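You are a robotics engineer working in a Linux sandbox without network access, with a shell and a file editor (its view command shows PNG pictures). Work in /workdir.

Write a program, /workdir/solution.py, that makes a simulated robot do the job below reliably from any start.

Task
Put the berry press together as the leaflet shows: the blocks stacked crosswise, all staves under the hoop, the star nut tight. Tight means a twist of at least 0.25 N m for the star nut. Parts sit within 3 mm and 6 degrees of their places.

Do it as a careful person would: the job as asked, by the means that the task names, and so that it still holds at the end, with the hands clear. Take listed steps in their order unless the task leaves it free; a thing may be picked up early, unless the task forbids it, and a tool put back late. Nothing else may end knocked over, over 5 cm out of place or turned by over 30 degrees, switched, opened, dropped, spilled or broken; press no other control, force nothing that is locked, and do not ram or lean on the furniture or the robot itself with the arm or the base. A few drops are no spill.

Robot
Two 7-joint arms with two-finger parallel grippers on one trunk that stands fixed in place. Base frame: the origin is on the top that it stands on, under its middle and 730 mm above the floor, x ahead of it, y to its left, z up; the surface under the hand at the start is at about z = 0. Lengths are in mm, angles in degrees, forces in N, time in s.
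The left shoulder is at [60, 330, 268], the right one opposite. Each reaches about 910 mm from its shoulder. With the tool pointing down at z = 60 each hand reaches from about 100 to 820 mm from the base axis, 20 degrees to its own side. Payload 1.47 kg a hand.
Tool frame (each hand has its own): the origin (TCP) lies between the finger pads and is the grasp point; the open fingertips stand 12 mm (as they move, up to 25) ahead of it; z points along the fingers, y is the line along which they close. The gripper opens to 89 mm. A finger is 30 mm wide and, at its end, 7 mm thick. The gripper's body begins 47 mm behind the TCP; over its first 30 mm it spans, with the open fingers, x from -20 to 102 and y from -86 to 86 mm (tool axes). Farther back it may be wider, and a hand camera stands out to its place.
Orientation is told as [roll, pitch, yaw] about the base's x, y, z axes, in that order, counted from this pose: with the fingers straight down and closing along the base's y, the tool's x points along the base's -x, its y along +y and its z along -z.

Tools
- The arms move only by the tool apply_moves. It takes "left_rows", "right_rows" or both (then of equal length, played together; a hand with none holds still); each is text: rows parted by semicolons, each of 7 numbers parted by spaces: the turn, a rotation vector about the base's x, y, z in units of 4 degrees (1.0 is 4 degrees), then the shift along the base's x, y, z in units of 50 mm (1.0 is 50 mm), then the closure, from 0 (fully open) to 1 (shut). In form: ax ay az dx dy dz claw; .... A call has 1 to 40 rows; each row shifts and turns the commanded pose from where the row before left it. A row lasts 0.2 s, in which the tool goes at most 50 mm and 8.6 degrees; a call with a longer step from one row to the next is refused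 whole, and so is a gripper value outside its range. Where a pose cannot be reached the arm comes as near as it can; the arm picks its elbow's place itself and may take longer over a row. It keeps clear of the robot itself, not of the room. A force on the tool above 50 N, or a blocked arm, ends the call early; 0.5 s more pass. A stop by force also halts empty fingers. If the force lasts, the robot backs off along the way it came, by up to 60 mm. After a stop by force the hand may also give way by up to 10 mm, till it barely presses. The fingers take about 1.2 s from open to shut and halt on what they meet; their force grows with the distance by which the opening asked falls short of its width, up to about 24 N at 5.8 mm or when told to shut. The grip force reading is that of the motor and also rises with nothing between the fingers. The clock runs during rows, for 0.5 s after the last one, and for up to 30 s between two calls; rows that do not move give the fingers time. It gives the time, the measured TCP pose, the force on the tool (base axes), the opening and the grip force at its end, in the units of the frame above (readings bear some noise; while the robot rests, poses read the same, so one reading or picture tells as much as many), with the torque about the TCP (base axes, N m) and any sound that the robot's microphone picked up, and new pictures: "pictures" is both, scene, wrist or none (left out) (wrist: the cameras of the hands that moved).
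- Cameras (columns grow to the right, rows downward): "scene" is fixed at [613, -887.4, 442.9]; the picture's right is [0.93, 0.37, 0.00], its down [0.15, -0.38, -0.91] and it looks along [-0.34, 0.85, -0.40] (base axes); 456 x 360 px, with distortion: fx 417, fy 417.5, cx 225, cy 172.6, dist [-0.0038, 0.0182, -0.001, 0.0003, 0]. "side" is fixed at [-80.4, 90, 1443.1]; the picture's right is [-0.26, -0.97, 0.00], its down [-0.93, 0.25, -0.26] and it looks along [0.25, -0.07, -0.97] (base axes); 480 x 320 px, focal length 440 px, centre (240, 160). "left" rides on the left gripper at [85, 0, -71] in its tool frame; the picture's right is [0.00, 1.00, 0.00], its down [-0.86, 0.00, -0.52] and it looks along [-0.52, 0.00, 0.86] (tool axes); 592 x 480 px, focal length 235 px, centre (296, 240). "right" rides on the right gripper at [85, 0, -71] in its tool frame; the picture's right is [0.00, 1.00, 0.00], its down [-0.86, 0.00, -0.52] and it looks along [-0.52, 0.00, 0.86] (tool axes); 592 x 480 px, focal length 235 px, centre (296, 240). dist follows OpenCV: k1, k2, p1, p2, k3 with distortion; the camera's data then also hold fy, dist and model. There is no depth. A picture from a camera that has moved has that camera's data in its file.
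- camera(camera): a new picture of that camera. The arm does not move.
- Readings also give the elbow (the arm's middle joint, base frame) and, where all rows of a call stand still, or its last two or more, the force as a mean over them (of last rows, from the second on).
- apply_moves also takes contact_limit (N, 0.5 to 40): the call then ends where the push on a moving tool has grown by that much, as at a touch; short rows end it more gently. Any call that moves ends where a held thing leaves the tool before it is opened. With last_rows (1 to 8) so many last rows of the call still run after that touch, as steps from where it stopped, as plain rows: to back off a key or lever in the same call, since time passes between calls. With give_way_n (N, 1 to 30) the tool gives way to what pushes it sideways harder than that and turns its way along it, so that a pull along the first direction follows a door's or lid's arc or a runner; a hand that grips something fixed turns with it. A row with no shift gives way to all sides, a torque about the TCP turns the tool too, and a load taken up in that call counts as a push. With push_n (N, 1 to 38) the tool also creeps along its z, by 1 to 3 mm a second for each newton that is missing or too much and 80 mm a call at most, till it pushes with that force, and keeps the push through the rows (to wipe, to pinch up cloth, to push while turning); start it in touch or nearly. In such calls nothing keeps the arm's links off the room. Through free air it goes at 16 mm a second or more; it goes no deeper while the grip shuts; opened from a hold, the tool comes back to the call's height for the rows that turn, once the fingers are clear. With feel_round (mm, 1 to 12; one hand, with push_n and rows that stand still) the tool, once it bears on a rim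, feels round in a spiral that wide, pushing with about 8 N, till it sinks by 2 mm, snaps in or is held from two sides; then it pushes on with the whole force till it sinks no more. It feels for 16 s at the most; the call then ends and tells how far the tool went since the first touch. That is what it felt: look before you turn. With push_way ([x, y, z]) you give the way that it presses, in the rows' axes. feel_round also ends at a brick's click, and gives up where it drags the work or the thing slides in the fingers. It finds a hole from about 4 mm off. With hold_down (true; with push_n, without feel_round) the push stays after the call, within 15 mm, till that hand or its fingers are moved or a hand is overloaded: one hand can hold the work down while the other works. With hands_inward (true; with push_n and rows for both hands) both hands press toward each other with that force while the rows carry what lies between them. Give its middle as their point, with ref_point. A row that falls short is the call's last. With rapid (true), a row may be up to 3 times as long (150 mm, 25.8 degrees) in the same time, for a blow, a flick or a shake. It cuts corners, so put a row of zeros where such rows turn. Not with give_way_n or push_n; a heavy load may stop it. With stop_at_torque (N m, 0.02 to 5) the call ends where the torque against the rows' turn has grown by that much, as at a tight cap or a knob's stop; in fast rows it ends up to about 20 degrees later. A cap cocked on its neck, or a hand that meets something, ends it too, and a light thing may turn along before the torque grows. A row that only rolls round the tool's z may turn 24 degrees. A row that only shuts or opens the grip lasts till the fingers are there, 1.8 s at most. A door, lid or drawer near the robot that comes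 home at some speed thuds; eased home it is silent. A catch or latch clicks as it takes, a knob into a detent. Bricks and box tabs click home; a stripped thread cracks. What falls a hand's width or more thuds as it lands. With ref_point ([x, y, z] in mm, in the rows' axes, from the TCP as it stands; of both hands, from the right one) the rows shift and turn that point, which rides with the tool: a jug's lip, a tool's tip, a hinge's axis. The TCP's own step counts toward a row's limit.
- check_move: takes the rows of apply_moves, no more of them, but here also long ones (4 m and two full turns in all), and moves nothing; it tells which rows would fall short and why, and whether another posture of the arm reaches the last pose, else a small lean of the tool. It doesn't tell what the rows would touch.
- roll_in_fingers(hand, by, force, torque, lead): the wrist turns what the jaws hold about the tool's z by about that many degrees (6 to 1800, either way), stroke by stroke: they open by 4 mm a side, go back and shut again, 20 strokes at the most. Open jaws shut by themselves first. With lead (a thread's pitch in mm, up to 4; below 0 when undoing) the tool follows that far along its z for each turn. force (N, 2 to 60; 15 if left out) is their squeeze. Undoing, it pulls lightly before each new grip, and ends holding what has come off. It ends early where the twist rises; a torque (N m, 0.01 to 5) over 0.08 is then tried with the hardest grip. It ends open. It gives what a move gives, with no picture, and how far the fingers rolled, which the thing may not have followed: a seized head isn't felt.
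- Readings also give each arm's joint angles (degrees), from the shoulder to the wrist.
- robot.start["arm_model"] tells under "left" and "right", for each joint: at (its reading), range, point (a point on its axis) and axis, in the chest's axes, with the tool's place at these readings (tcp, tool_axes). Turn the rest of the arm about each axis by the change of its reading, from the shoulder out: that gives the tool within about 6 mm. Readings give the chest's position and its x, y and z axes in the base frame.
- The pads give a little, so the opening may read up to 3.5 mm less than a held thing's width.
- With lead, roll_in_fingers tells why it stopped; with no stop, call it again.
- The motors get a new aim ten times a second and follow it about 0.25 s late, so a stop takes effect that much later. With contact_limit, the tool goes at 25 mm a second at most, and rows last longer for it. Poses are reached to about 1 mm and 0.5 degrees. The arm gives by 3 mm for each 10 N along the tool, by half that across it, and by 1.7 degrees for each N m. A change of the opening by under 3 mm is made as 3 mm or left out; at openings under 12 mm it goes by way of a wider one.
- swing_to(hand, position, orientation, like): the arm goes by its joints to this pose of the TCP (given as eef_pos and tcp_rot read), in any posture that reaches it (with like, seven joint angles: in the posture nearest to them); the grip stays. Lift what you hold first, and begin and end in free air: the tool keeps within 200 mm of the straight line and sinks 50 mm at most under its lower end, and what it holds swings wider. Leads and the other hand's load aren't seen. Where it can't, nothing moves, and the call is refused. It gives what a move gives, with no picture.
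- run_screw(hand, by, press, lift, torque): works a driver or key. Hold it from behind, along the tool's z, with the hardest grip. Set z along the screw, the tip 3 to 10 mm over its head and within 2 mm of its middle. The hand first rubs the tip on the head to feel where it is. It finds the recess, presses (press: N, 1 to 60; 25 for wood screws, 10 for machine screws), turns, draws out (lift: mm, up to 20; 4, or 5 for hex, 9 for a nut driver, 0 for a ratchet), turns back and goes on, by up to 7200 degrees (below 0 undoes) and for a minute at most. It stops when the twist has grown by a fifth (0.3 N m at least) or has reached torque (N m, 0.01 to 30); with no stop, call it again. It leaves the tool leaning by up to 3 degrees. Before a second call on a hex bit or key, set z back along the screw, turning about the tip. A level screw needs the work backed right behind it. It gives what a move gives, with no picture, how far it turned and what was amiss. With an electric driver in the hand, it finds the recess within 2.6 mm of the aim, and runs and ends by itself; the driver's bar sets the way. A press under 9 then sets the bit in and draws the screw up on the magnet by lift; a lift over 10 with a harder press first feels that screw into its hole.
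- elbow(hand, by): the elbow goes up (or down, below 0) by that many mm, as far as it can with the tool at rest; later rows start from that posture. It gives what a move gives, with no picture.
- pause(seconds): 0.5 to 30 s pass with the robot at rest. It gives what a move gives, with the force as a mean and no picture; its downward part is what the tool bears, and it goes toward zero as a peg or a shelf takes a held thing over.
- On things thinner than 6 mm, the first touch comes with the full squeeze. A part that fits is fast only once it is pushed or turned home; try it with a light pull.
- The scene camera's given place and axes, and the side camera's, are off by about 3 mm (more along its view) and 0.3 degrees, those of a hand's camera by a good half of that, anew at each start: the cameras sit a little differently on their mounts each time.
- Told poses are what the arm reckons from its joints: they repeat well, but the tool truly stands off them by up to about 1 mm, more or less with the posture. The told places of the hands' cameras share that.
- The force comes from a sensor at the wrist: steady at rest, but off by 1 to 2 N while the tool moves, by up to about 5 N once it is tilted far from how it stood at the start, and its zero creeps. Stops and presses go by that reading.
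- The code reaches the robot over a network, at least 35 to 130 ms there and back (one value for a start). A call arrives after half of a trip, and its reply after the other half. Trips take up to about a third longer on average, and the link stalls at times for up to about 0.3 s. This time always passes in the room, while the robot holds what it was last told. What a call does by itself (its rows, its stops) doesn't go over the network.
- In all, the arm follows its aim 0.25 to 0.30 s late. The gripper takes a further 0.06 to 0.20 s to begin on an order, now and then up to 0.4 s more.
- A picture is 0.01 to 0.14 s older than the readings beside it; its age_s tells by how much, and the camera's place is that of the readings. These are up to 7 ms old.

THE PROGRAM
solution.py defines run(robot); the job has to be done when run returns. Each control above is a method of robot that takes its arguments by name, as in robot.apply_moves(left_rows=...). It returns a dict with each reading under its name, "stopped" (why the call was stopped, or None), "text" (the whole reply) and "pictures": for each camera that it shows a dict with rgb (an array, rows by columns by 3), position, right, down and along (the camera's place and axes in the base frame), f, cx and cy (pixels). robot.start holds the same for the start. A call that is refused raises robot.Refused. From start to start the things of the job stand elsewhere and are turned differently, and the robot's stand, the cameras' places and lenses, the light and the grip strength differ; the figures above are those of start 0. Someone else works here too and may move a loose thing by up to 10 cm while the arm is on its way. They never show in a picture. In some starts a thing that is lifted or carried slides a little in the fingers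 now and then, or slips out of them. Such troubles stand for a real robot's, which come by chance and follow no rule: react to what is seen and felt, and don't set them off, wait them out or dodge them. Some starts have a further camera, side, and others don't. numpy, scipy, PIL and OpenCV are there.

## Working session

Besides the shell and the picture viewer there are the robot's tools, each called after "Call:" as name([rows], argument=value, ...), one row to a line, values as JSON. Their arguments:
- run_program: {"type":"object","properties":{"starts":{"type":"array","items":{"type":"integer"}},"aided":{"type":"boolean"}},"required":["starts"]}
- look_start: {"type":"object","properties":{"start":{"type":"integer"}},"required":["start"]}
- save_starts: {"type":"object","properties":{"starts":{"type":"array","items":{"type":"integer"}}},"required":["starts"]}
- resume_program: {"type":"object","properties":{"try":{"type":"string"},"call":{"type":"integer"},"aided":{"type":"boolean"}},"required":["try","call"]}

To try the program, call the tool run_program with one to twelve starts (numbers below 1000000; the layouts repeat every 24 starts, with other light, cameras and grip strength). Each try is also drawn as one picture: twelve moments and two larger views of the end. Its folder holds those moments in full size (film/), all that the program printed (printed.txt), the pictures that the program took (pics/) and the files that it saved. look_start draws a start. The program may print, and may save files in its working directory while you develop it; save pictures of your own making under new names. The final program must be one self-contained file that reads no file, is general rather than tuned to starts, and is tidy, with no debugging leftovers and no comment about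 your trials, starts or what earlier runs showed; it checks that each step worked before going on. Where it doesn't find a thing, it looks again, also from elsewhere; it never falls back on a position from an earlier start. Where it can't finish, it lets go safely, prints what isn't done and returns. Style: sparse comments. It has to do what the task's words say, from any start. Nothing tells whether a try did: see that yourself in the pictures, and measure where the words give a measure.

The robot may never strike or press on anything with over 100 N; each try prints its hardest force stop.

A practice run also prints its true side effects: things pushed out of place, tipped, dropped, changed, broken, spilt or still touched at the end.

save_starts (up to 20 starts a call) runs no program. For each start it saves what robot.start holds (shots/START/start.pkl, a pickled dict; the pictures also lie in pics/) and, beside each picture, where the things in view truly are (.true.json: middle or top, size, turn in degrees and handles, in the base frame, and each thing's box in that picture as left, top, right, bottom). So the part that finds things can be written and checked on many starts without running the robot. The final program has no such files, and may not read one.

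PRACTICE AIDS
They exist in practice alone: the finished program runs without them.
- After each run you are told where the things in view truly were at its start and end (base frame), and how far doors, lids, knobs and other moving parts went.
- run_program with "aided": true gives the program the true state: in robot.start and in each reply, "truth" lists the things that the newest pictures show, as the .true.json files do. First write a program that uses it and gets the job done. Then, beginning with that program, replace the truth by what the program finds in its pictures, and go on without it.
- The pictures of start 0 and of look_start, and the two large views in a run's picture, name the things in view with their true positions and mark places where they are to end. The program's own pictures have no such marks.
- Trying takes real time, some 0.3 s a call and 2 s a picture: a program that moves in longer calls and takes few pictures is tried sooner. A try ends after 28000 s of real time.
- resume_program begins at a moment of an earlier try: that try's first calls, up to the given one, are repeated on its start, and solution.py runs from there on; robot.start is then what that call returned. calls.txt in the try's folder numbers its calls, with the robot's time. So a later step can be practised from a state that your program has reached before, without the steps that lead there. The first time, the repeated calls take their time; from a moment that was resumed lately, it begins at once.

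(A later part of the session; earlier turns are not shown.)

```bash
cd /workdir && cat src/j_job.py src/h_pilot.py
```

```text
# ---------------------------------------------------------------- the job

PATIENCE = 30
TIGHT, PITCH = 0.45, 1.75
PECKS = np.r_[[vec(0, 0, 0)], polar(1.4, (0, 180, 90, 270)), polar(2.8, (0, 180)), polar(2, (45, 135, 225, 315)), polar(2.8, (90, 270))]


class Job:
    def __init__(self, robot):
        self.robot, self.scene = robot, Scene()
        self.arms = [Arm(robot, name) for name in HANDS]
        self.planner = Planner(self.arms, self.scene)
        self.pilot = Pilot(self.planner)
        self.watch = Watch(self.arms, self.scene, self.pilot)
        self.doubts, self.searches = [], collections.Counter()
        self.tries, self.tight = 0, False

    def work(self):
        self.watch.survey()
        attempts = collections.Counter()
        while self.scene.undone():
            attempts[self.scene.progress] += 1
            if attempts[self.scene.progress] > PATIENCE:
                raise Trouble(f'no headway with the {self.scene.undone()[0].name}')
            try:
                self.recover()
                if self.scene.undone():
                    self.step(self.scene.undone()[0])
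            except Lost as lost:
                self.doubts.append(lost.things)
            except Trouble:
                pass

    def let_go(self):
        """Puts down what is still held and takes the hands away."""
        for arm in self.arms:
            for self.tries in range(1, 5):
                with contextlib.suppress(Trouble):
                    if arm.load and not arm.empty:
                        self.put(arm, self.planner.put_down(arm, []))
        for arm in self.arms:
            with contextlib.suppress(Trouble):
                self.pilot.park(arm)

    def recover(self):
        """Notes what has slipped out of a hand, and finds what is no longer where it was."""
        for arm in self.arms:
            if arm.load:
                arm.grip(0)
                if arm.empty:
                    self.doubts.append([arm.load])
                    self.scene.things.remove(arm.load)
                    arm.load = None
        if self.doubts and not any(arm.load for arm in self.arms):
            first = self.searches[self.scene.progress] % len(ROUNDS)
            self.searches[self.scene.progress] += 1
            self.watch.find_missing(ROUNDS[first:] + ROUNDS[:first], [thing.middle for things in self.doubts for thing in things])
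            self.doubts.clear()

    def step(self, stage):
        for arm in self.arms:
            if arm.load:
                self.tries += 1
                wanted = arm.load.shape is stage.shape and self.tries < 4 and not self.doubts and not self.scene.intruders(arm.load)
                return self.put(arm, self.planner.put_down(arm, self.scene.goals(stage) if wanted else []))
        move, self.tries = self.plan(stage), 0
        self.approach(move)
        if isinstance(move, Shove):
            return self.shove(move)
        if isinstance(move, Drag):
            return self.drag(move)
        self.pick(move)
        self.put(move.arm, move.put)

    def plan(self, stage):
        scene, planner = self.scene, self.planner
        things = [thing for thing in scene.all(stage.shape) if not thing.seat]
        if not things:
            raise Lost([])
        intruders = scene.intruders()
        for margin in (3, 1, -1):
            if intruders:
                move = planner.clear_press(intruders, stage, margin)
            else:
                move = planner.next_move(things, scene.goals(stage), margin)
            if move:
                return move
        for arm in self.arms:
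            arm.shunned.clear()
        raise Lost(intruders or things)

    def approach(self, move):
        """Brings the fingers down by the thing, after a close look at it."""
        arm, thing, way = move.arm, move.thing, move.pick
        thing.pose = way.pose
        self.pilot.make_way(arm)
        arm.grip(way.opening)
        with arm.trying(way.hand):
            self.pilot.fly(arm, way.top, way.joints)
            if not arm.reaches(backed_off(way.hand), way.hand):
                raise Trouble(f'the {thing.shape.name} is out of reach this way')
        views = [arm.look()]
        self.watch.confirm(arm, views[0])
        with arm.trying(way.hand):
            arm.go(backed_off(way.hand), contact_limit=8)
            views.append(arm.look())
            self.watch.refine(thing, views)
            hand = thing.pose @ way.grasp.pose
            if self.planner.space(arm, [thing]).gap(hand, way.grasp.width, way.opening) < min(0, way.gap - 1):
                raise Trouble(f'no room for the fingers at the {thing.shape.name}')
            arm.move(backed_off(hand, 35), backed_off(hand, 10), hand, pace=(5, 5, 2.5), contact_limit=4)
            if arm.pose.gap(hand)[0] > 3:
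                raise Lost([thing])

    def shove(self, move):
        arm, thing = move.arm, move.thing
        thing.pose, thing.moves = thing.pose.shifted(move.by - 4 * unit(move.by)), thing.moves + 1
        arm.shift(move.by, pace=4, contact_limit=6)
        back = arm.aim.shifted(-3 * unit(move.by))
        arm.go(back, backed_off(back), pace=(3, 10))
        self.check(arm, thing, None)

    def drag(self, move):
        """Slides the thing along under the fingertips, which go farther as they slip on it."""
        arm, thing, goal = move.arm, move.thing, move.goal
        arm.shift(-9 * EZ, pace=1.3, contact_limit=3)
        start = flat(*thing.pose.t, heading(thing.pose.R[:, 0]))
        end, hold = Pose((*goal.t[:2], start.t[2]), goal.R), start.inv() @ arm.aim
        arm.move(*(start.toward(end, share) @ hold for share in np.linspace(0, 3, 13)), pace=2, push_n=4)
        thing.pose, thing.level = start.toward(end, 0.7), True
        arm.move(backed_off(arm.aim), pace=8)
        arm.aim = arm.pose
        self.watch.audit(self.watch.press_views(arm))

    @staticmethod
    def pick(move):
        arm, thing, way = move.arm, move.thing, move.pick
        with arm.trying(way.hand):
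            arm.grip(0)
            if not -5 < arm.opening - way.grasp.width < 3:
                arm.grip(way.opening)
                raise Lost([thing])
        arm.load, arm.hold, arm.width, arm.taken = thing, arm.pose.inv() @ thing.pose, arm.opening, way
        arm.hold.t[1] = way.grasp.pose.inv().t[1]
        thing.seat, thing.moves = None, thing.moves + 1
        near = backed_off(arm.aim)
        arm.go(backed_off(arm.aim, 24), near, raised(near, arm.carried), pace=(6, 15, 25))

    def put(self, arm, way):
        thing, stage, seat = arm.load, ASIDE, None
        if isinstance(way.pose, Goal):
            stage, seat = way.pose.stage, way.pose.seat
        screwed = seat and thing.shape is NUT
        way = wound_back(arm, way) if screwed else way
        with arm.trying(way.hand):
            self.pilot.fly(arm, way.top, way.joints)
            if not arm.reaches(way.hand):
                raise Trouble(f'the {thing.shape.name} cannot be put down this way')
        target = self.line_up(arm, way, stage)
        self.lower(arm, target, stage)
        if seat and not stage.guided:
            self.trim(arm, target)
        if screwed:
            self.screw_on(arm, seat)
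        else:
            self.release(arm, way, target)
            self.check(arm, thing, seat)

    def line_up(self, arm, way, stage):
        """Brings the load over its place by sight, and gives the pose that it is to have there."""
        thing, target = arm.load, way.pose.shifted(-EZ * stage.drop)
        in_press = self.scene.press.pose.inv() @ target
        space = self.planner.space(arm, [thing])
        for look in range(4):
            view = arm.look()
            self.watch.follow_load(arm, view)
            if stage is not ASIDE:
                target = self.watch.refine_press([view]) @ in_press
            elif not look and not self.doubts:
                self.watch.confirm(arm, view)
            hand = target @ arm.hold.inv()
            lowest = hand.shifted(EZ * stage.drop)
            if max(lowest.gap(way.hand)) > 2.5:
                if min(space.gap(lowest, way.grasp.width, way.opening), space.ground_gap(lowest, way.grasp.width)) < 0:
                    raise Trouble(f'the {thing.shape.name} has slid in the fingers')
            hover = hand.shifted(EZ * stage.hover)
            error = max(arm.aim.gap(hover))
            if error > 0.3 and not arm.move(hover, contact_limit=8):
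                if stage is ASIDE and arm.pose.gap(hover)[0] < 15 * (1 + self.tries):
                    break
                self.doubts.append([thing] + [self.scene.press] * (stage is not ASIDE))
                raise Trouble(f'the {thing.shape.name} has met something too early')
            if error < 2:
                break
        return target

    def lower(self, arm, target, stage):
        """Feels the load down into its place, trying all round where it catches on an edge."""
        tare, start = arm.force, arm.aim
        floor = start.t[2] - (arm.load.pose.t[2] - target.t[2]) - 25
        touches = []
        for peck in PECKS @ turn(EZ, heading(start.R[:, 0])).T:
            if touches:
                arm.go(*(Pose((*xy, max(touches) + 2.5), start.R) for xy in (arm.aim.t[:2], (start.t + peck)[:2])), pace=3)
            for _ in range(4):
                self.touch_down(arm, floor, 7 if touches and stage.guided else 3.5)
                side = (arm.force - tare) * (1, 1, 0)
                if norm(side) > 1.5:
                    arm.shift(unit(side) * min(1.5, norm(side) / 5))
                if arm.load.pose.t[2] - target.t[2] < stage.drop:
                    return
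                touches.append(arm.pose.t[2])
                if touches[-1] > min(touches[:-1], default=np.inf) - 1 and norm(side) < 1.5:
                    break
            if not stage.guided:
                return
        self.doubts.append([self.scene.press, arm.load])
        raise Trouble(f'the {arm.load.shape.name} does not go in')

    @staticmethod
    def touch_down(arm, floor, force=3.5):
        arm.shift(EZ * (floor - arm.aim.t[2]), pace=1.3, contact_limit=force)
        if arm.empty:
            raise Trouble(f'the {arm.load.shape.name} has slipped out')

    def trim(self, arm, target):
        """Sets the load down anew as long as the hand has come down beside its aim."""
        for _ in range(3):
            error = (target.t - arm.load.pose.t) * (1, 1, 0)
            if norm(error) < 0.8:
                return
            arm.move(arm.aim.shifted(2 * EZ), arm.aim.shifted(2 * EZ + 0.8 * error), pace=2, contact_limit=5)
            self.touch_down(arm, arm.aim.t[2] - 8)

    @staticmethod
    def release(arm, way, target):
        thing, arm.load = arm.load, None
        thing.pose, thing.level = Pose((*thing.pose.t[:2], target.t[2]), target.R), True
        arm.grip(way.opening)
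        arm.go(backed_off(arm.aim, 24), backed_off(arm.aim), pace=(6, 13))

    def check(self, arm, thing, seat):
        """Looks how the thing has come to lie; from all round, if it is not plainly in its seat."""
        views, released = [arm.look()], thing.pose
        if self.watch.review(thing, views) and thing.level:
            if not seat or np.less(misfit(thing, self.watch.refine_press(views) @ seat), GOOD_FIT).all():
                thing.seat = seat
                return
        thing.pose, thing.level = released, True
        if seat:
            self.watch.audit(self.watch.press_views(arm))
        if not seat or not self.watch.complete():
            raise Lost([thing])

    def screw_on(self, arm, seat):
        """Starts the nut on the thread, runs it down and makes sure that it has come to bear."""
        nut, home = arm.load, self.scene.press.pose @ seat
        arm.move(*(arm.aim.turned(turn(EZ, -by), nut.pose.t) for by in (90, 180, 270)), push_n=4, stop_at_torque=0.3)
        held_at = arm.pose.t[2]
        arm.shift(EZ * 5, pace=1, contact_limit=4)
        if arm.empty or arm.pose.t[2] > held_at + 3:
            raise Trouble('the star nut did not take the thread')
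        arm.load, nut.pose, nut.seat = None, home, seat
        for _ in range(3):
            for _ in range(6):
                arm.roll(900, torque=TIGHT, lead=PITCH)
                if 'rose to the torque' in (arm.stopped or '') or 'shut on nothing' in (arm.stopped or ''):
                    break
            tight, grip = 'rose to the torque' in (arm.stopped or ''), arm.aim
            excess = self.feel_top(arm, home.t[2] + NUT_HEIGHT)
            if excess < -10:
                nut.seat = None
                raise Lost([nut])
            self.tight = tight and excess < 4
            if self.tight:
                return
            arm.grip(70)
            arm.go(grip, pace=3, contact_limit=8)
            if tight:
                arm.roll(-360, torque=2 * TIGHT, lead=-PITCH)
        arm.go(backed_off(arm.aim), pace=8)

    @staticmethod
    def feel_top(arm, height):
        """Touches what is under the hand with shut fingers, and tells how far that stands above a height."""
        arm.go(backed_off(arm.aim), pace=8)
        above = arm.aim
        arm.grip(0)
        arm.shift(EZ * (height - 12 + reach(0) - above.t[2]), pace=1.3, contact_limit=3)
        excess = arm.pose.t[2] - reach(0) - height
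        arm.go(above, pace=8)
        return excess


def wound_back(arm, way):
    """The same way with the wrist turned back, so that it has nearly a whole turn ahead."""
    sense = np.sign(arm.chain.forward(way.joints[None])[3][0, 6, 2])
    back = 150 - sense * way.joints[6]
    spin = turn(EZ, back), way.pose.t
    wound = Way(way.pose.turned(*spin), way.grasp, way.cost)
    wound.opening, wound.top, wound.joints = way.opening, way.top.turned(*spin), way.joints + sense * back * np.eye(7)[6]
    return wound


ASIDE = Stage('aside', None, [], 12, 0, guided=False)


def run(robot):
    job = Job(robot)
    try:
        job.work()
    except Trouble as trouble:
        print(f'Stopped: {trouble}.')
    job.let_go()
    undone = [stage.name for stage in job.scene.undone()] + ['tightening the star nut'] * (not job.tight)
    print('Not done: ' + ', '.join(undone) if undone else 'The press is put together and the star nut is tight.')
# ---------------------------------------------------------------- getting about

class Pilot:
    """Takes one arm at a time through free air, while the other waits out of the way."""

    DETOURS = vec((0, 0, 0), (0, 0, 50), (0, 0, 110), (-70, 0, 50), (70, 0, 50), (-70, 0, 130), (0, 0, 180))

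    def __init__(self, planner):
        self.planner = planner

    @staticmethod
    def rise(arm):
        top = raised(arm.aim, arm.carried)
        if top.t[2] > arm.aim.t[2] + 8:
            arm.go(top)

    def park(self, arm):
        self.rise(arm)
        if not self.swing(arm, arm.home, arm.home_joints):
            raise Trouble(f'no clear way back for the {arm.name} arm')

    def make_way(self, arm):
        for other in self.planner.arms:
            if other is not arm:
                self.park(other)
        self.rise(arm)

    def fly(self, arm, pose, joints):
        self.make_way(arm)
        if not self.swing(arm, pose, joints, 1):
            self.park(arm)
            if not self.swing(arm, pose, joints, 2):
                raise Trouble(f'no clear way for the {arm.name} arm')

    def visit(self, arm, pose):
        """Takes the empty hand to a pose in whatever posture; false if that is out of reach."""
        self.make_way(arm)
        points = self.planner.space(arm).points
        path = [arm.aim.toward(pose, share) for share in np.linspace(0.1, 0.9, 9)]
        if all(hand_gap(points, step, FULL_OPENING) > 20 for step in path) and arm.reaches(pose):
            if not arm.move(pose, pace=40):
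                raise Trouble(f'the {arm.name} hand was stopped on its way')
            if max(arm.pose.gap(pose)) < 2:
                return True
        (joints,), (reached,) = arm.chain.solve([pose])
        return reached and self.swing(arm, pose, joints, 2)

    @staticmethod
    def clearance(space, start, end, slack=0.0):
        """The room to spare when the joints turn evenly from one posture to the other; less is asked near the ends."""
        arm = space.arm
        joints = np.linspace(start, end, 4 + int(np.abs(end - start).max() / 4))
        t, R, _, _ = arm.chain.forward(joints)
        skin = np.r_[hand_corners(arm.opening).reshape(-1, 3), arm.carried[::15]] @ R.transpose(0, 2, 1) + t[:, None]
        room = space.tall.query(skin, distance_upper_bound=80)[0].min(1)
        for k in np.flatnonzero(room < 80):
            room[k] = min(room[k], hand_gap(space.tall.data, Pose(t[k], R[k]), arm.opening))
        gaps = np.array([np.minimum(room, 30), space.link_gap(joints), skin[..., 2].min(1)])
        travel = norm(skin[:, None] - skin[[0, -1]]).max(2)
        near_ends = (gaps[:, None, [0, -1]] - 4 + travel / 12).min(2)
        return (gaps - np.minimum(near_ends, vec(28, 20, CRUISE - 15)[:, None] - slack)).min()

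    def swing(self, arm, pose, joints, depth=3):
        """Goes there by the joints, with detours where needed; false if no way is found."""
        space = self.planner.space(arm, [arm.load])
        if max(arm.pose.gap(pose)) < 2 or self.clearance(space, arm.joints, joints, 0 if depth else 15) >= 0 and arm.swing(pose, joints):
            return True
        middle = (arm.joints + joints) / 2
        poses = [arm.chain.pose(middle).shifted(by) for by in self.DETOURS]
        vias = [(min(self.clearance(space, arm.joints, via), self.clearance(space, via, joints), 0), via_pose, via)
                for via_pose, via, reached in zip(poses, *arm.chain.solve(poses, middle)) if reached]
        if not depth or not vias:
            return False
        return self.swing(arm, *max(vias, key=lambda via: via[0])[1:], depth - 1) and self.swing(arm, pose, joints, depth - 1)
```

```bash
cd /workdir && cat src/e_search.py && cat showv.py t_audit.py lg brief
```

```text
# ---------------------------------------------------------------- finding things

def edge_lines(views, region, top):
    """Straight edges in space, from pairs of views and borne out by the others."""
    low, high = np.r_[region[0], -6], np.r_[region[1], top]
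    eyes = np.array([view.pose.t for view in views])
    lines, owners = [], []
    for a, view in enumerate(views):
        rays = view.segments
        apart = norm(eyes - eyes[a])
        for b in [b for b in np.argsort(apart) if apart[b] > 40][:7]:
            other = views[b].segments
            planes = unit(np.cross(other[:, 0], other[:, 1]))
            depth = (planes @ (eyes[b] - eyes[a])) / (rays @ planes.T + 1e-9)
            height = eyes[a, 2] + depth * rays[:, :, 2:]
            crossing = np.abs(unit(np.cross(rays[:, 0], rays[:, 1])) @ planes.T) < 0.985
            i, j = np.nonzero(((height > low[2]) & (height < top) & (depth > 0)).all(1) & crossing)
            ends = eyes[a] + depth[i, :, j][..., None] * rays[i]
            first, last = unit(other[j, 0]), unit(other[j, 1])
            place = np.einsum('nkj,nj->nk', unit(ends - eyes[b]) - first[:, None], last - first) / norm(last - first)[:, None] ** 2
            shared = np.minimum(place.max(1), 1) - np.maximum(place.min(1), 0)
            keep = (shared > 0.6 * np.maximum(np.ptp(place, axis=1), 1)) & ((ends > low) & (ends < high)).all((1, 2))
            keep &= norm(ends[:, 0] - ends[:, 1]) > 35
            lines.append(ends[keep])
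            owners.append(a * 10000 + i[keep])
    lines, owners = np.concatenate(lines + [np.empty((0, 2, 3))]), np.concatenate(owners + [[]])
    way = lines[:, 1] - lines[:, 0]
    points = lines[:, :1] + np.linspace(0.08, 0.92, 8)[:, None] * way[:, None]
    total, seen = support(views, points.reshape(-1, 3), np.repeat(unit(way), 8, 0))
    score = total.reshape(-1, 8).sum(1) / (seen.reshape(-1, 8).sum(1) + 8)
    order = np.argsort(-score)
    order = order[np.sort(np.unique(owners[order], return_index=True)[1])]
    kept = np.empty((0, 2, 3))
    for line in lines[order[score[order] > 0.3]]:
        if not (np.minimum(norm(kept - line).max(1), norm(kept - line[::-1]).max(1)) < 5).any():
            kept = np.r_[kept, [line]]
    return kept


def box_seeds(views, shape, lines, ceiling):
    """For each line, the best pose of a box that has it as a long edge."""
    long_axis = int(shape.half.argmax())
    axes = np.roll(np.eye(3), -long_axis, 1)
    length, wide, thick = shape.half @ axes
    lengths = norm(lines[:, 1] - lines[:, 0])
    t, R, owners = [], [], []
    for k in np.flatnonzero((lengths > 0.9 * length) & (lengths < 2.2 * length)):
        start, end = lines[k]
        d = unit(end - start)
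        u = unit(np.cross(d, EZ if abs(d[2]) < 0.9 else EX))
        across = polar(1, np.arange(0, 360, 10)) @ np.array([u, np.cross(d, u), d])
        frames = np.stack([np.tile(d, (36, 1)), across, np.cross(d, across)], 2)
        middles = [(start + end) / 2] if lengths[k] > 2 * length - 8 else [start + d * length, end - d * length]
        for middle, side in itertools.product(middles, (-1, 1)):
            centres = middle + frames @ vec(0, wide, side * thick)
            lowest = centres[:, 2] - np.abs(frames[:, 2]) @ (length, wide, thick)
            rests = (lowest > -6) & (lowest < ceiling)
            t.append(centres[rests])
            R.append(frames[rests] @ axes.T)
            owners.append(np.full(rests.sum(), k))
    if not t:
        return []
    t, R, owners = np.concatenate(t), np.concatenate(R), np.concatenate(owners)
    scores = rough_scores(views, shape, t, R, stride=5)
    order = np.argsort(-scores)
    order = order[np.sort(np.unique(owners[order], return_index=True)[1])]
    return [Thing(shape, Pose(t[k], R[k]), scores[k]) for k in order]


def board_seeds(views, lines):
    seeds = []
    for start, end in lines:
        uphill = unit(end - start) * np.sign(end[2] - start[2])
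        if abs(90 - angle(uphill, EZ) - BOARD_SLOPE) < 6 and norm(end - start) > 60:
            R = turn(EZ, heading(uphill) - 90) @ turn(EX, BOARD_SLOPE)
            foot = start + uphill * (3 - start[2]) / uphill[2]
            seeds += [Pose(foot + R @ (BOARD.half * (side, 1, -1)), R) for side in (-1, 1)]
    scores = rough_scores(views, BOARD, np.array([p.t for p in seeds]), np.array([p.R for p in seeds]))
    return [Thing(BOARD, pose, score) for pose, score in zip(seeds, scores)]


class Planes:
    """Evidence for level edges at given heights, on a grid over a region."""

    CELL, WAYS = 2.5, 8

    def __init__(self, views, region):
        self.views, self.maps = views, {}
        self.grid = np.stack(np.meshgrid(*(np.arange(a, b, self.CELL) for a, b in zip(*region)), [0.0], indexing='ij'), -1)[:, :, 0]

    def at(self, z):
        if z not in self.maps:
            points = self.grid.reshape(-1, 3) + z * EZ
            sums = [support(self.views, points, np.tile(polar(1, k * 180 / self.WAYS), (len(points), 1))) for k in range(self.WAYS)]
            self.maps[z] = np.array([total / (seen + 0.7) for total, seen in sums]).reshape(self.WAYS, *self.grid.shape[:2])
        return self.maps[z]

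    def seeds(self, shape, R, z, yaws, count):
        """The best poses of the shape, turned by R and then by each yaw, with its top outline at z."""
        points, tangents = shape.points @ R.T, shape.tangents @ R.T
        level = np.abs(tangents[:, 2]) < 0.1
        heights, numbers = np.unique(points[level, 2].round() + 1e-3, return_counts=True)
        top = heights[np.argmax(numbers + heights * 0.1)]
        pick = np.flatnonzero(level & (np.abs(points[:, 2] - top) < 3))
        pick = pick[::1 + len(pick) // 60]
        rim = int(norm(points[pick, :2]).max() / self.CELL) + 2
        evidence = np.pad(self.at(z), ((0, 0), (rim, rim), (rim, rim)))
        rows, columns = self.grid.shape[:2]
        scores = np.zeros((len(yaws), rows, columns), np.float32)
        for score, yaw in zip(scores, yaws):
            cells = np.rint(points[pick] @ turn(EZ, yaw).T / self.CELL).astype(int) + rim
            ways = np.rint((heading(tangents[pick].T) + yaw) * self.WAYS / 180).astype(int) % self.WAYS
            for (i, j, _), k in zip(cells, ways):
                score += evidence[k, i:i + rows, j:j + columns]
        best = scores.max(0) / len(pick)
        i, j = np.nonzero((best == cv2.dilate(best, np.ones((7, 7)))) & (best > 0.15))
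        return [Thing(shape, Pose(self.grid[i[k], j[k]] + (z - top) * EZ, turn(EZ, yaws[scores[:, i[k], j[k]].argmax()]) @ R), best[i[k], j[k]])
                for k in np.argsort(-best[i, j])[:count]]


def usual_rests(shape):
    """Turn, height of the top outline and yaws to try, for the ways in which the shape usually lies."""
    upright, half_turn = np.eye(3), np.arange(0, 180, 7.5)
    return {PRESS: [(upright, 50, np.arange(0, 36, 6))],
            UNDERLAY: [(upright, 8, np.arange(-10, 11))],
            RACK: [(upright, 26, np.arange(0, 180, 3))],
            STRAINER: [(upright, 8, [0])],
            DISC: [(upright, 16, [0]), (upright, 8, [0])],
            HOOP: [(upright, 26, [0]), (upright, 16, [0])],
            NUT: [(upright, 50, np.arange(0, 60, 10))],
            PLATE: [(upright, z, np.arange(0, 360, 7.5)) for z in (16, 26)],
            BLOCK: [(R, 26, half_turn) for R in (upright, turn(EX, 90))],
            STAVE: [(upright, 104, half_turn), (turn(EX, 90), 16, half_turn)]}[shape]


def odd_rests(shape):
    tilts = {NUT: (0, 75, 90, 180), STRAINER: (0, 15, 155), HOOP: (0, 15, 180), DISC: (0, 20, 90), PLATE: (0, 15)}
    return [turn(EY, tilt) for tilt in tilts.get(shape, ())]


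def overlap(a, b, depth=4.0):
    """Whether two things would have to pass through each other."""
    if UNDERLAY in (a.shape, b.shape):
        return a.shape is b.shape
    if norm(a.middle - b.middle) > a.shape.radius + b.shape.radius:
        return False
    if {a.shape, b.shape} in ({RACK, STAVE}, {PRESS, STAVE}, {HOOP, STAVE}) and abs(a.pose.R[2, 2] * b.pose.R[2, 2]) > 0.95:
        return False
    for first, second in ((a, b), (b, a)):
        points = second.pose.local(first.pose(first.shape.core))
        if any((box_distance(points - middle, half) < 3 - depth).any() for middle, half in second.shape.solids):
            return True
    return a.shape is b.shape and norm(a.middle - b.middle) < 9


def alike(a, b):
    return norm(a.middle - b.middle) < 7 and (np.abs(np.sum(a.pose.R * b.pose.R, 0)) > 0.95).all()


def polish(thing, views, others):
    """Tries the poses next to this one in which a box matches nearly as well."""
    k = int(thing.shape.half.argmax())
    along, wide, thick = np.roll(np.eye(3), -k, 0)
    tries = [Pose(R=turn(along, a)) for a in (90, 25, -25)] + [Pose(5 * s * way) for s in (-1, 1) for way in (along, wide, thick)]
    for change in tries:
        rival = Thing(thing.shape, thing.pose @ change)
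        fit(rival, views, [o for o in others if o is not thing], spans=(5, 4, 3, 2, 2))
        if rival.score > thing.score + 0.01 and rival.skin[:, 2].min() > -5:
            thing.pose, thing.score = rival.pose, rival.score


class Search:
    """Looks for things anywhere in a region that these views show, where they rest about as high as one of the floors."""

    def __init__(self, views, region, floors=(0,), convincing=None):
        self.views, self.region, self.floors, self.convincing = views, region, floors, convincing or {}
        self.planes, self.ceiling = Planes(views, region), max(floors) + 45

    def rests(self, thing):
        return thing.shape is UNDERLAY or -5 < thing.skin[:, 2].min() < self.ceiling

    def lines(self):
        return edge_lines(self.views, self.region, 290)

    def seeds(self, shape):
        if shape is BOARD:
            return board_seeds(self.views, self.lines)
        seeds = [seed for R, z, yaws in usual_rests(shape) for floor in self.floors
                 for seed in self.planes.seeds(shape, R, z + floor, yaws, 20 * shape.count)]
        if shape in (BLOCK, STAVE):
            seeds += box_seeds(self.views, shape, self.lines[self.lines[:, :, 2].max(1) < self.ceiling + 90], self.ceiling)
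        return seeds

    def stray_seeds(self, shape, known, floor):
        """Poses, lying any way round, where there are edges that no known thing accounts for."""
        grid, busy = self.planes.grid, self.planes.at(floor + 20).max(0)
        taken = np.concatenate([t.pose(t.shape.points) if t.shape is UNDERLAY else t.skin for t in known])
        busy = cv2.GaussianBlur(busy * (cKDTree(taken[:, :2]).query(grid[..., :2])[0] > (0 if floor else 10)), (0, 0), 6)
        i, j = np.nonzero(busy == cv2.dilate(busy, np.ones((17, 17))))
        turns = np.array([turn(EZ, yaw) @ R for R in odd_rests(shape) for yaw in range(0, 360, 15)])
        centres = -turns @ shape.middle
        centres[:, 2] = floor + 4 - (turns[:, 2] @ shape.skin.T).min(1)
        steps = vec(*itertools.product(range(-16, 17, 4), range(-16, 17, 4), [0]))
        seeds = []
        for k in np.argsort(-busy[i, j])[:10]:
            spot = grid[i[k], j[k]]
            views = sorted((v for v in self.views if v.shows(spot[None])[0]), key=lambda v: norm(v.pose.t - spot))[:4]
            t, R = (spot + steps[:, None] + centres).reshape(-1, 3), np.tile(turns, (len(steps), 1, 1))
            scores = rough_scores(views, shape, t, R, 1 + len(shape.points) // 70)
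            seeds += [Thing(shape, Pose(t[n], R[n]), scores[n]) for n in np.argsort(-scores)[:12]]
        return seeds

    def choose(self, seeds, count, known):
        """The best matches, count at the most, that leave room for the known things and each other."""
        tried, found = [], []
        for seed in sorted(seeds, key=lambda thing: -thing.score):
            if len(tried) >= 10 + 12 * count or seed.score < 0.25:
                break
            crowd = sum(norm(seed.middle - other.middle) < 20 for other in tried)
            if crowd < 4 and not any(alike(seed, other) for other in tried) and not any(overlap(seed, other, 6) for other in known):
                tried.append(seed)
        for thing in tried:
            fit(thing, self.views, known, LEVEL if thing.shape in (PRESS, UNDERLAY) else ANY)
        tried = [t for t in tried if t.shape is BOARD or (t.pose.t[:2] == np.clip(t.pose.t[:2], *self.region)).all()]
        while len(found) < count:
            tried = [t for t in tried if t.score > 0.2 and self.rests(t) and not any(overlap(t, other) for other in found[-1:] or known)]
            for thing in tried:
                if found and norm(thing.pose.t - found[-1].pose.t) < 150:
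                    rate(thing, self.views, known + found)
            best = max(tried, key=lambda thing: thing.score, default=None)
            if best is not None and best.shape in (BLOCK, STAVE):
                polish(best, self.views, known + found)
            if best is None or best.score < self.convincing.get(best.shape, best.shape.convincing):
                break
            found.append(best)
        return found

    def find(self, shape, count, known, hints=()):
        found = self.choose(self.seeds(shape) + [Thing(shape, hint.pose, 1.0) for hint in hints if hint.shape is shape], count, known)
        if len(found) < count and odd_rests(shape):
            seeds = [seed for floor in self.floors for seed in self.stray_seeds(shape, known + found, floor)]
            found += self.choose(seeds, count - len(found), known + found)
        return found
# showv.py RUN OUT n1 n2 ... : montage of the views at or before these call numbers
import sys
from rl import *
run,out=sys.argv[1:3]; N=numbers(run); ims=[]
for a in sys.argv[3:]:
    n=max(k for k in N if k<=int(a)); d=pickle.load(open(f'runs/{run}/ov/%04d.view'%n,'rb')); im=cv2.imdecode(d['jpg'],1)[...,::-1].copy()
    im=cv2.resize(im[60:380,136:456],None,fx=1.5,fy=1.5,interpolation=cv2.INTER_CUBIC); cv2.putText(im,str(n),(5,20),0,.6,(0,255,0),2); ims.append(im)
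while len(ims)%3: ims.append(ims[0]*0)
cv2.imwrite(out,np.vstack([np.hstack(ims[i:i+3]) for i in range(0,len(ims),3)]))
from rl import *
def aud(run,n):
    J,arm,v=scene_at(run,n); N=[k for k in numbers(run) if k<=n][-5:]
    return J,[view(run,k,J) for k in N]
if __name__=='__main__':
    J,V=aud('039_start11',596)
    sc=J.scene; P=J.watch.refine_press(V)
    t=Thing(DISC,P@STAGES[4].seats[0]); rate(t,V,sc.things); print(t.score)
    for sp in (SLID,NUDGED,ANY):
        t=Thing(DISC,P@STAGES[4].seats[0]); fit(t,V,sc.things,sp); print(t.score,f1(t.middle))
    print([k for k in V[-1].truth if 'disc' in k['name']])
    for v in V:
        t=Thing(DISC,P@STAGES[4].seats[0]); rate(t,[v],sc.things); print(v.n,t.score)
    J,V=aud('039_start20',293)
    sc=J.scene; P=J.watch.refine_press(V)
    for s in STAGES[1].seats:
      for sp in (SLID,NUDGED,ANY):
        t=Thing(PLATE,P@s); fit(t,V,[k for k in sc.things if norm(k.middle-t.middle)>20 or k.shape is not PLATE],sp); print(t.score,f1(t.middle),angle(t.pose.R[:,2],EZ))
#!/bin/bash
# lg run from to [all]
f=runs/$1/log.txt
if [ -n "$4" ]; then awk -v a=$2 -v b=$3 '$1>=a && $1<=b' $f | cut -c1-200; else awk -v a=${2:-0} -v b=${3:-99999} '$1>=a && $1<=b' $f | grep -v '^.\{15\}       \.' | grep -v "press moved\|CHECK [lr][ei][fg]" | cut -c1-200; fi
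#!/bin/bash
# brief run... : troubles and odd things
for r in "$@"; do echo "== $r"; awk '
/TROUBLE|REFUSED|FIND|GONE|AUDIT|ABORT|CRASH|END|REPLAN|SOUND|NOT SEATED|PLAN failed|NUT TOP|LOOSE|SURVEY/ {print substr($0,1,190); next}
/LOWER/ { for(i=1;i<=NF;i++) if($i=="calls" && $(i+1)>3) print substr($0,1,150); next}
/ PLAN / { if ($0 ~ /ASIDE/ && $0 !~ /PLAN staves/) print substr($0,1,190); else { match($0,/ [0-9.]+s /); if (substr($0,RSTART+1,RLENGTH-3)+0>15) print substr($0,1,190)} }
/ CHECK .* seated \(/ { match($0,/seated \([0-9.]+ [0-9.]+/); split(substr($0,RSTART+8,RLENGTH-8),a," "); if (a[1]>2.0||a[2]>3) print substr($0,1,160)}
' runs/$r/log.txt; done
```

```bash
cd /workdir && for s in 46 47 48 49 50 51 52 53; do echo == $s; grep -n "INJECT drop star" -A200 runs/045_start$s/log.txt | grep -E "INJECT|AUDIT" | head -3; done
```

```text
== 46
1045:1295  1789 1993 INJECT drop star nut share 0.50 (339.1 -75.1 184.3)
1078-1371  1851 2053 AUDIT 5
1161-1584  2048 2261 AUDIT 5
== 47
785: 897  1346 1543 INJECT drop star nut share 0.08 (289.9 75.2 201.7)
818- 973  1410 1604 AUDIT 5
901-1186  1618 1831 AUDIT 5
== 48
862:1044  1528 1745 INJECT drop star nut share 0.56 (339.7 -75.3 180.8)
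894-1119  1588 1806 AUDIT 5
977-1333  1788 2008 AUDIT 5
== 49
797: 874  1389 1545 INJECT drop star nut share 0.50 (340.9 -73.8 183.0)
830- 950  1455 1607 AUDIT 5
913-1163  1662 1822 AUDIT 5
== 50
728: 773  1252 1398 INJECT drop star nut share 0.78 (340.9 -75.3 172.0)
761- 849  1322 1466 AUDIT 5
844-1062  1520 1677 AUDIT 5
== 51
795: 870  1340 1486 INJECT drop star nut share 0.18 (340.4 -73.5 198.2)
828- 946  1404 1555 AUDIT 5
911-1159  1590 1755 AUDIT 5
== 52
714: 794  1238 1509 INJECT drop star nut share 0.01 (340.7 -75.1 205.4)
746- 869  1303 1570 AUDIT 5
829-1082  1496 1770 AUDIT 5
== 53
756: 874  1300 1397 INJECT drop star nut share 0.75 (338.8 -75.9 173.8)
788- 949  1363 1457 AUDIT 5
871-1162  1564 1669 AUDIT 5
```

```bash
cd /workdir && cat rl.py && i=0; for p in 46:1371 47:973 48:1119 49:950 50:849 51:946 52:869 53:949; do s=${p%:*}; n=${p#*:}; python showv.py 045_start$s /tmp/n$s.png $((n-13)) $((n-7)) $n; done; python -c "
import cv2,numpy as np
for k,ss in enumerate([(46,47,48,49),(50,51,52,53)]):
    im=np.vstack([cv2.imread(f'/tmp/n{s}.png') for s in ss]); cv2.imwrite(f'/tmp/nn{k}.png',cv2.resize(im,None,fx=.75,fy=.75,interpolation=cv2.INTER_AREA))
"
```

```text
from vt import *
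import glob,os
def f1(v): return '('+' '.join('%.1f'%x for x in np.ravel(v))+')'
class FR:
    def __init__(s,st): s.start=st
def state(run,n):
    f=[f for f in sorted(glob.glob(f'runs/{run}/ov/*.state')) if int(os.path.basename(f)[:4])<=n][-1]
    d=pickle.load(open(f,'rb')); J=Job(FR(d['start'])); J.scene.things[:]=[]
    for n,t,R,sc,lv,mv,seat in d['things']:
        k=Thing(SH[n],Pose(t,R),sc); k.level,k.moves=lv,mv; k.seat=STAGES[seat[0][0]].seats[seat[0][1]] if seat else None; J.scene.things.append(k)
    for a,e in zip(J.arms,d['arms']):
        a.mount.error,a.mount.white,a.claw,a.aim,a.width=e['error'],e['white'],e['claw'],Pose(*e['aim']),e['width']
    return J
def view(run,n,J=None):
    d=pickle.load(open(f'runs/{run}/ov/%04d.view'%n,'rb')); t,R=d['told']
    if J: m=J.arms[HANDS.index(d['hand'])].mount
    else: m=Mount(); m.error,m.white=d['error'],d['white']
    v=View(dict(position=t,right=R[:,0],down=R[:,1],along=R[:,2],f=d['f'],cx=d['centre'][0]+.5,cy=d['centre'][1]+.5,rgb=cv2.imdecode(d['jpg'],1)),m,Pose(*d['tool']),d['opening']); v.truth=d['truth']; v.hand=d['hand']; v.n=n
    return v
def numbers(run): return [int(os.path.basename(f)[:4]) for f in sorted(glob.glob(f'runs/{run}/ov/*.view'))]
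def near(J,p,shape=None): return min([t for t in J.scene.things if shape in (None,t.shape)],key=lambda t:norm(t.middle-p))
def scene_at(run,n):
    """job with the scene as it was at view n, and the view"""
    d=pickle.load(open(f'runs/{run}/ov/%04d.view'%n,'rb')); J=state(run,max(n,int(os.path.basename(sorted(glob.glob(f'runs/{run}/ov/*.state'))[0])[:4])))
    J.scene.things[:]=[]
    for nm,t,R,lv,seat in d['things']:
        k=Thing(SH[nm],Pose(t,R)); k.level=lv; k.seat=seat or None; J.scene.things.append(k)
    v=view(run,n,J); arm=J.arms[HANDS.index(d['hand'])]; arm.pose=arm.aim=v.tool; arm.opening=d['opening']; arm.load=None
    if d['hold']:
        nm,t,R,TR=d['hold']; arm.hold=Pose(t,R); arm.load=near(J,(v.tool@arm.hold)(SH[nm].middle),SH[nm]); arm.load.pose=v.tool@arm.hold
        arm.taken=Way(Pose(R=TR),Grasp(Pose(),0),0)
    return J,arm,v
NAME={'round strainer':STRAINER,'half pressing plate':PLATE,'press block':BLOCK,'red thrust disc':DISC,'basket stave':STAVE}
def err(t,truth):
    L=[k for k in truth if NAME.get(k['name']) is t.shape]
    if not L: return None
    k=min(L,key=lambda k:norm(np.array(k['centre'])-t.middle)); e=t.middle-k['centre']
    return e if norm(e)<30 else None
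```

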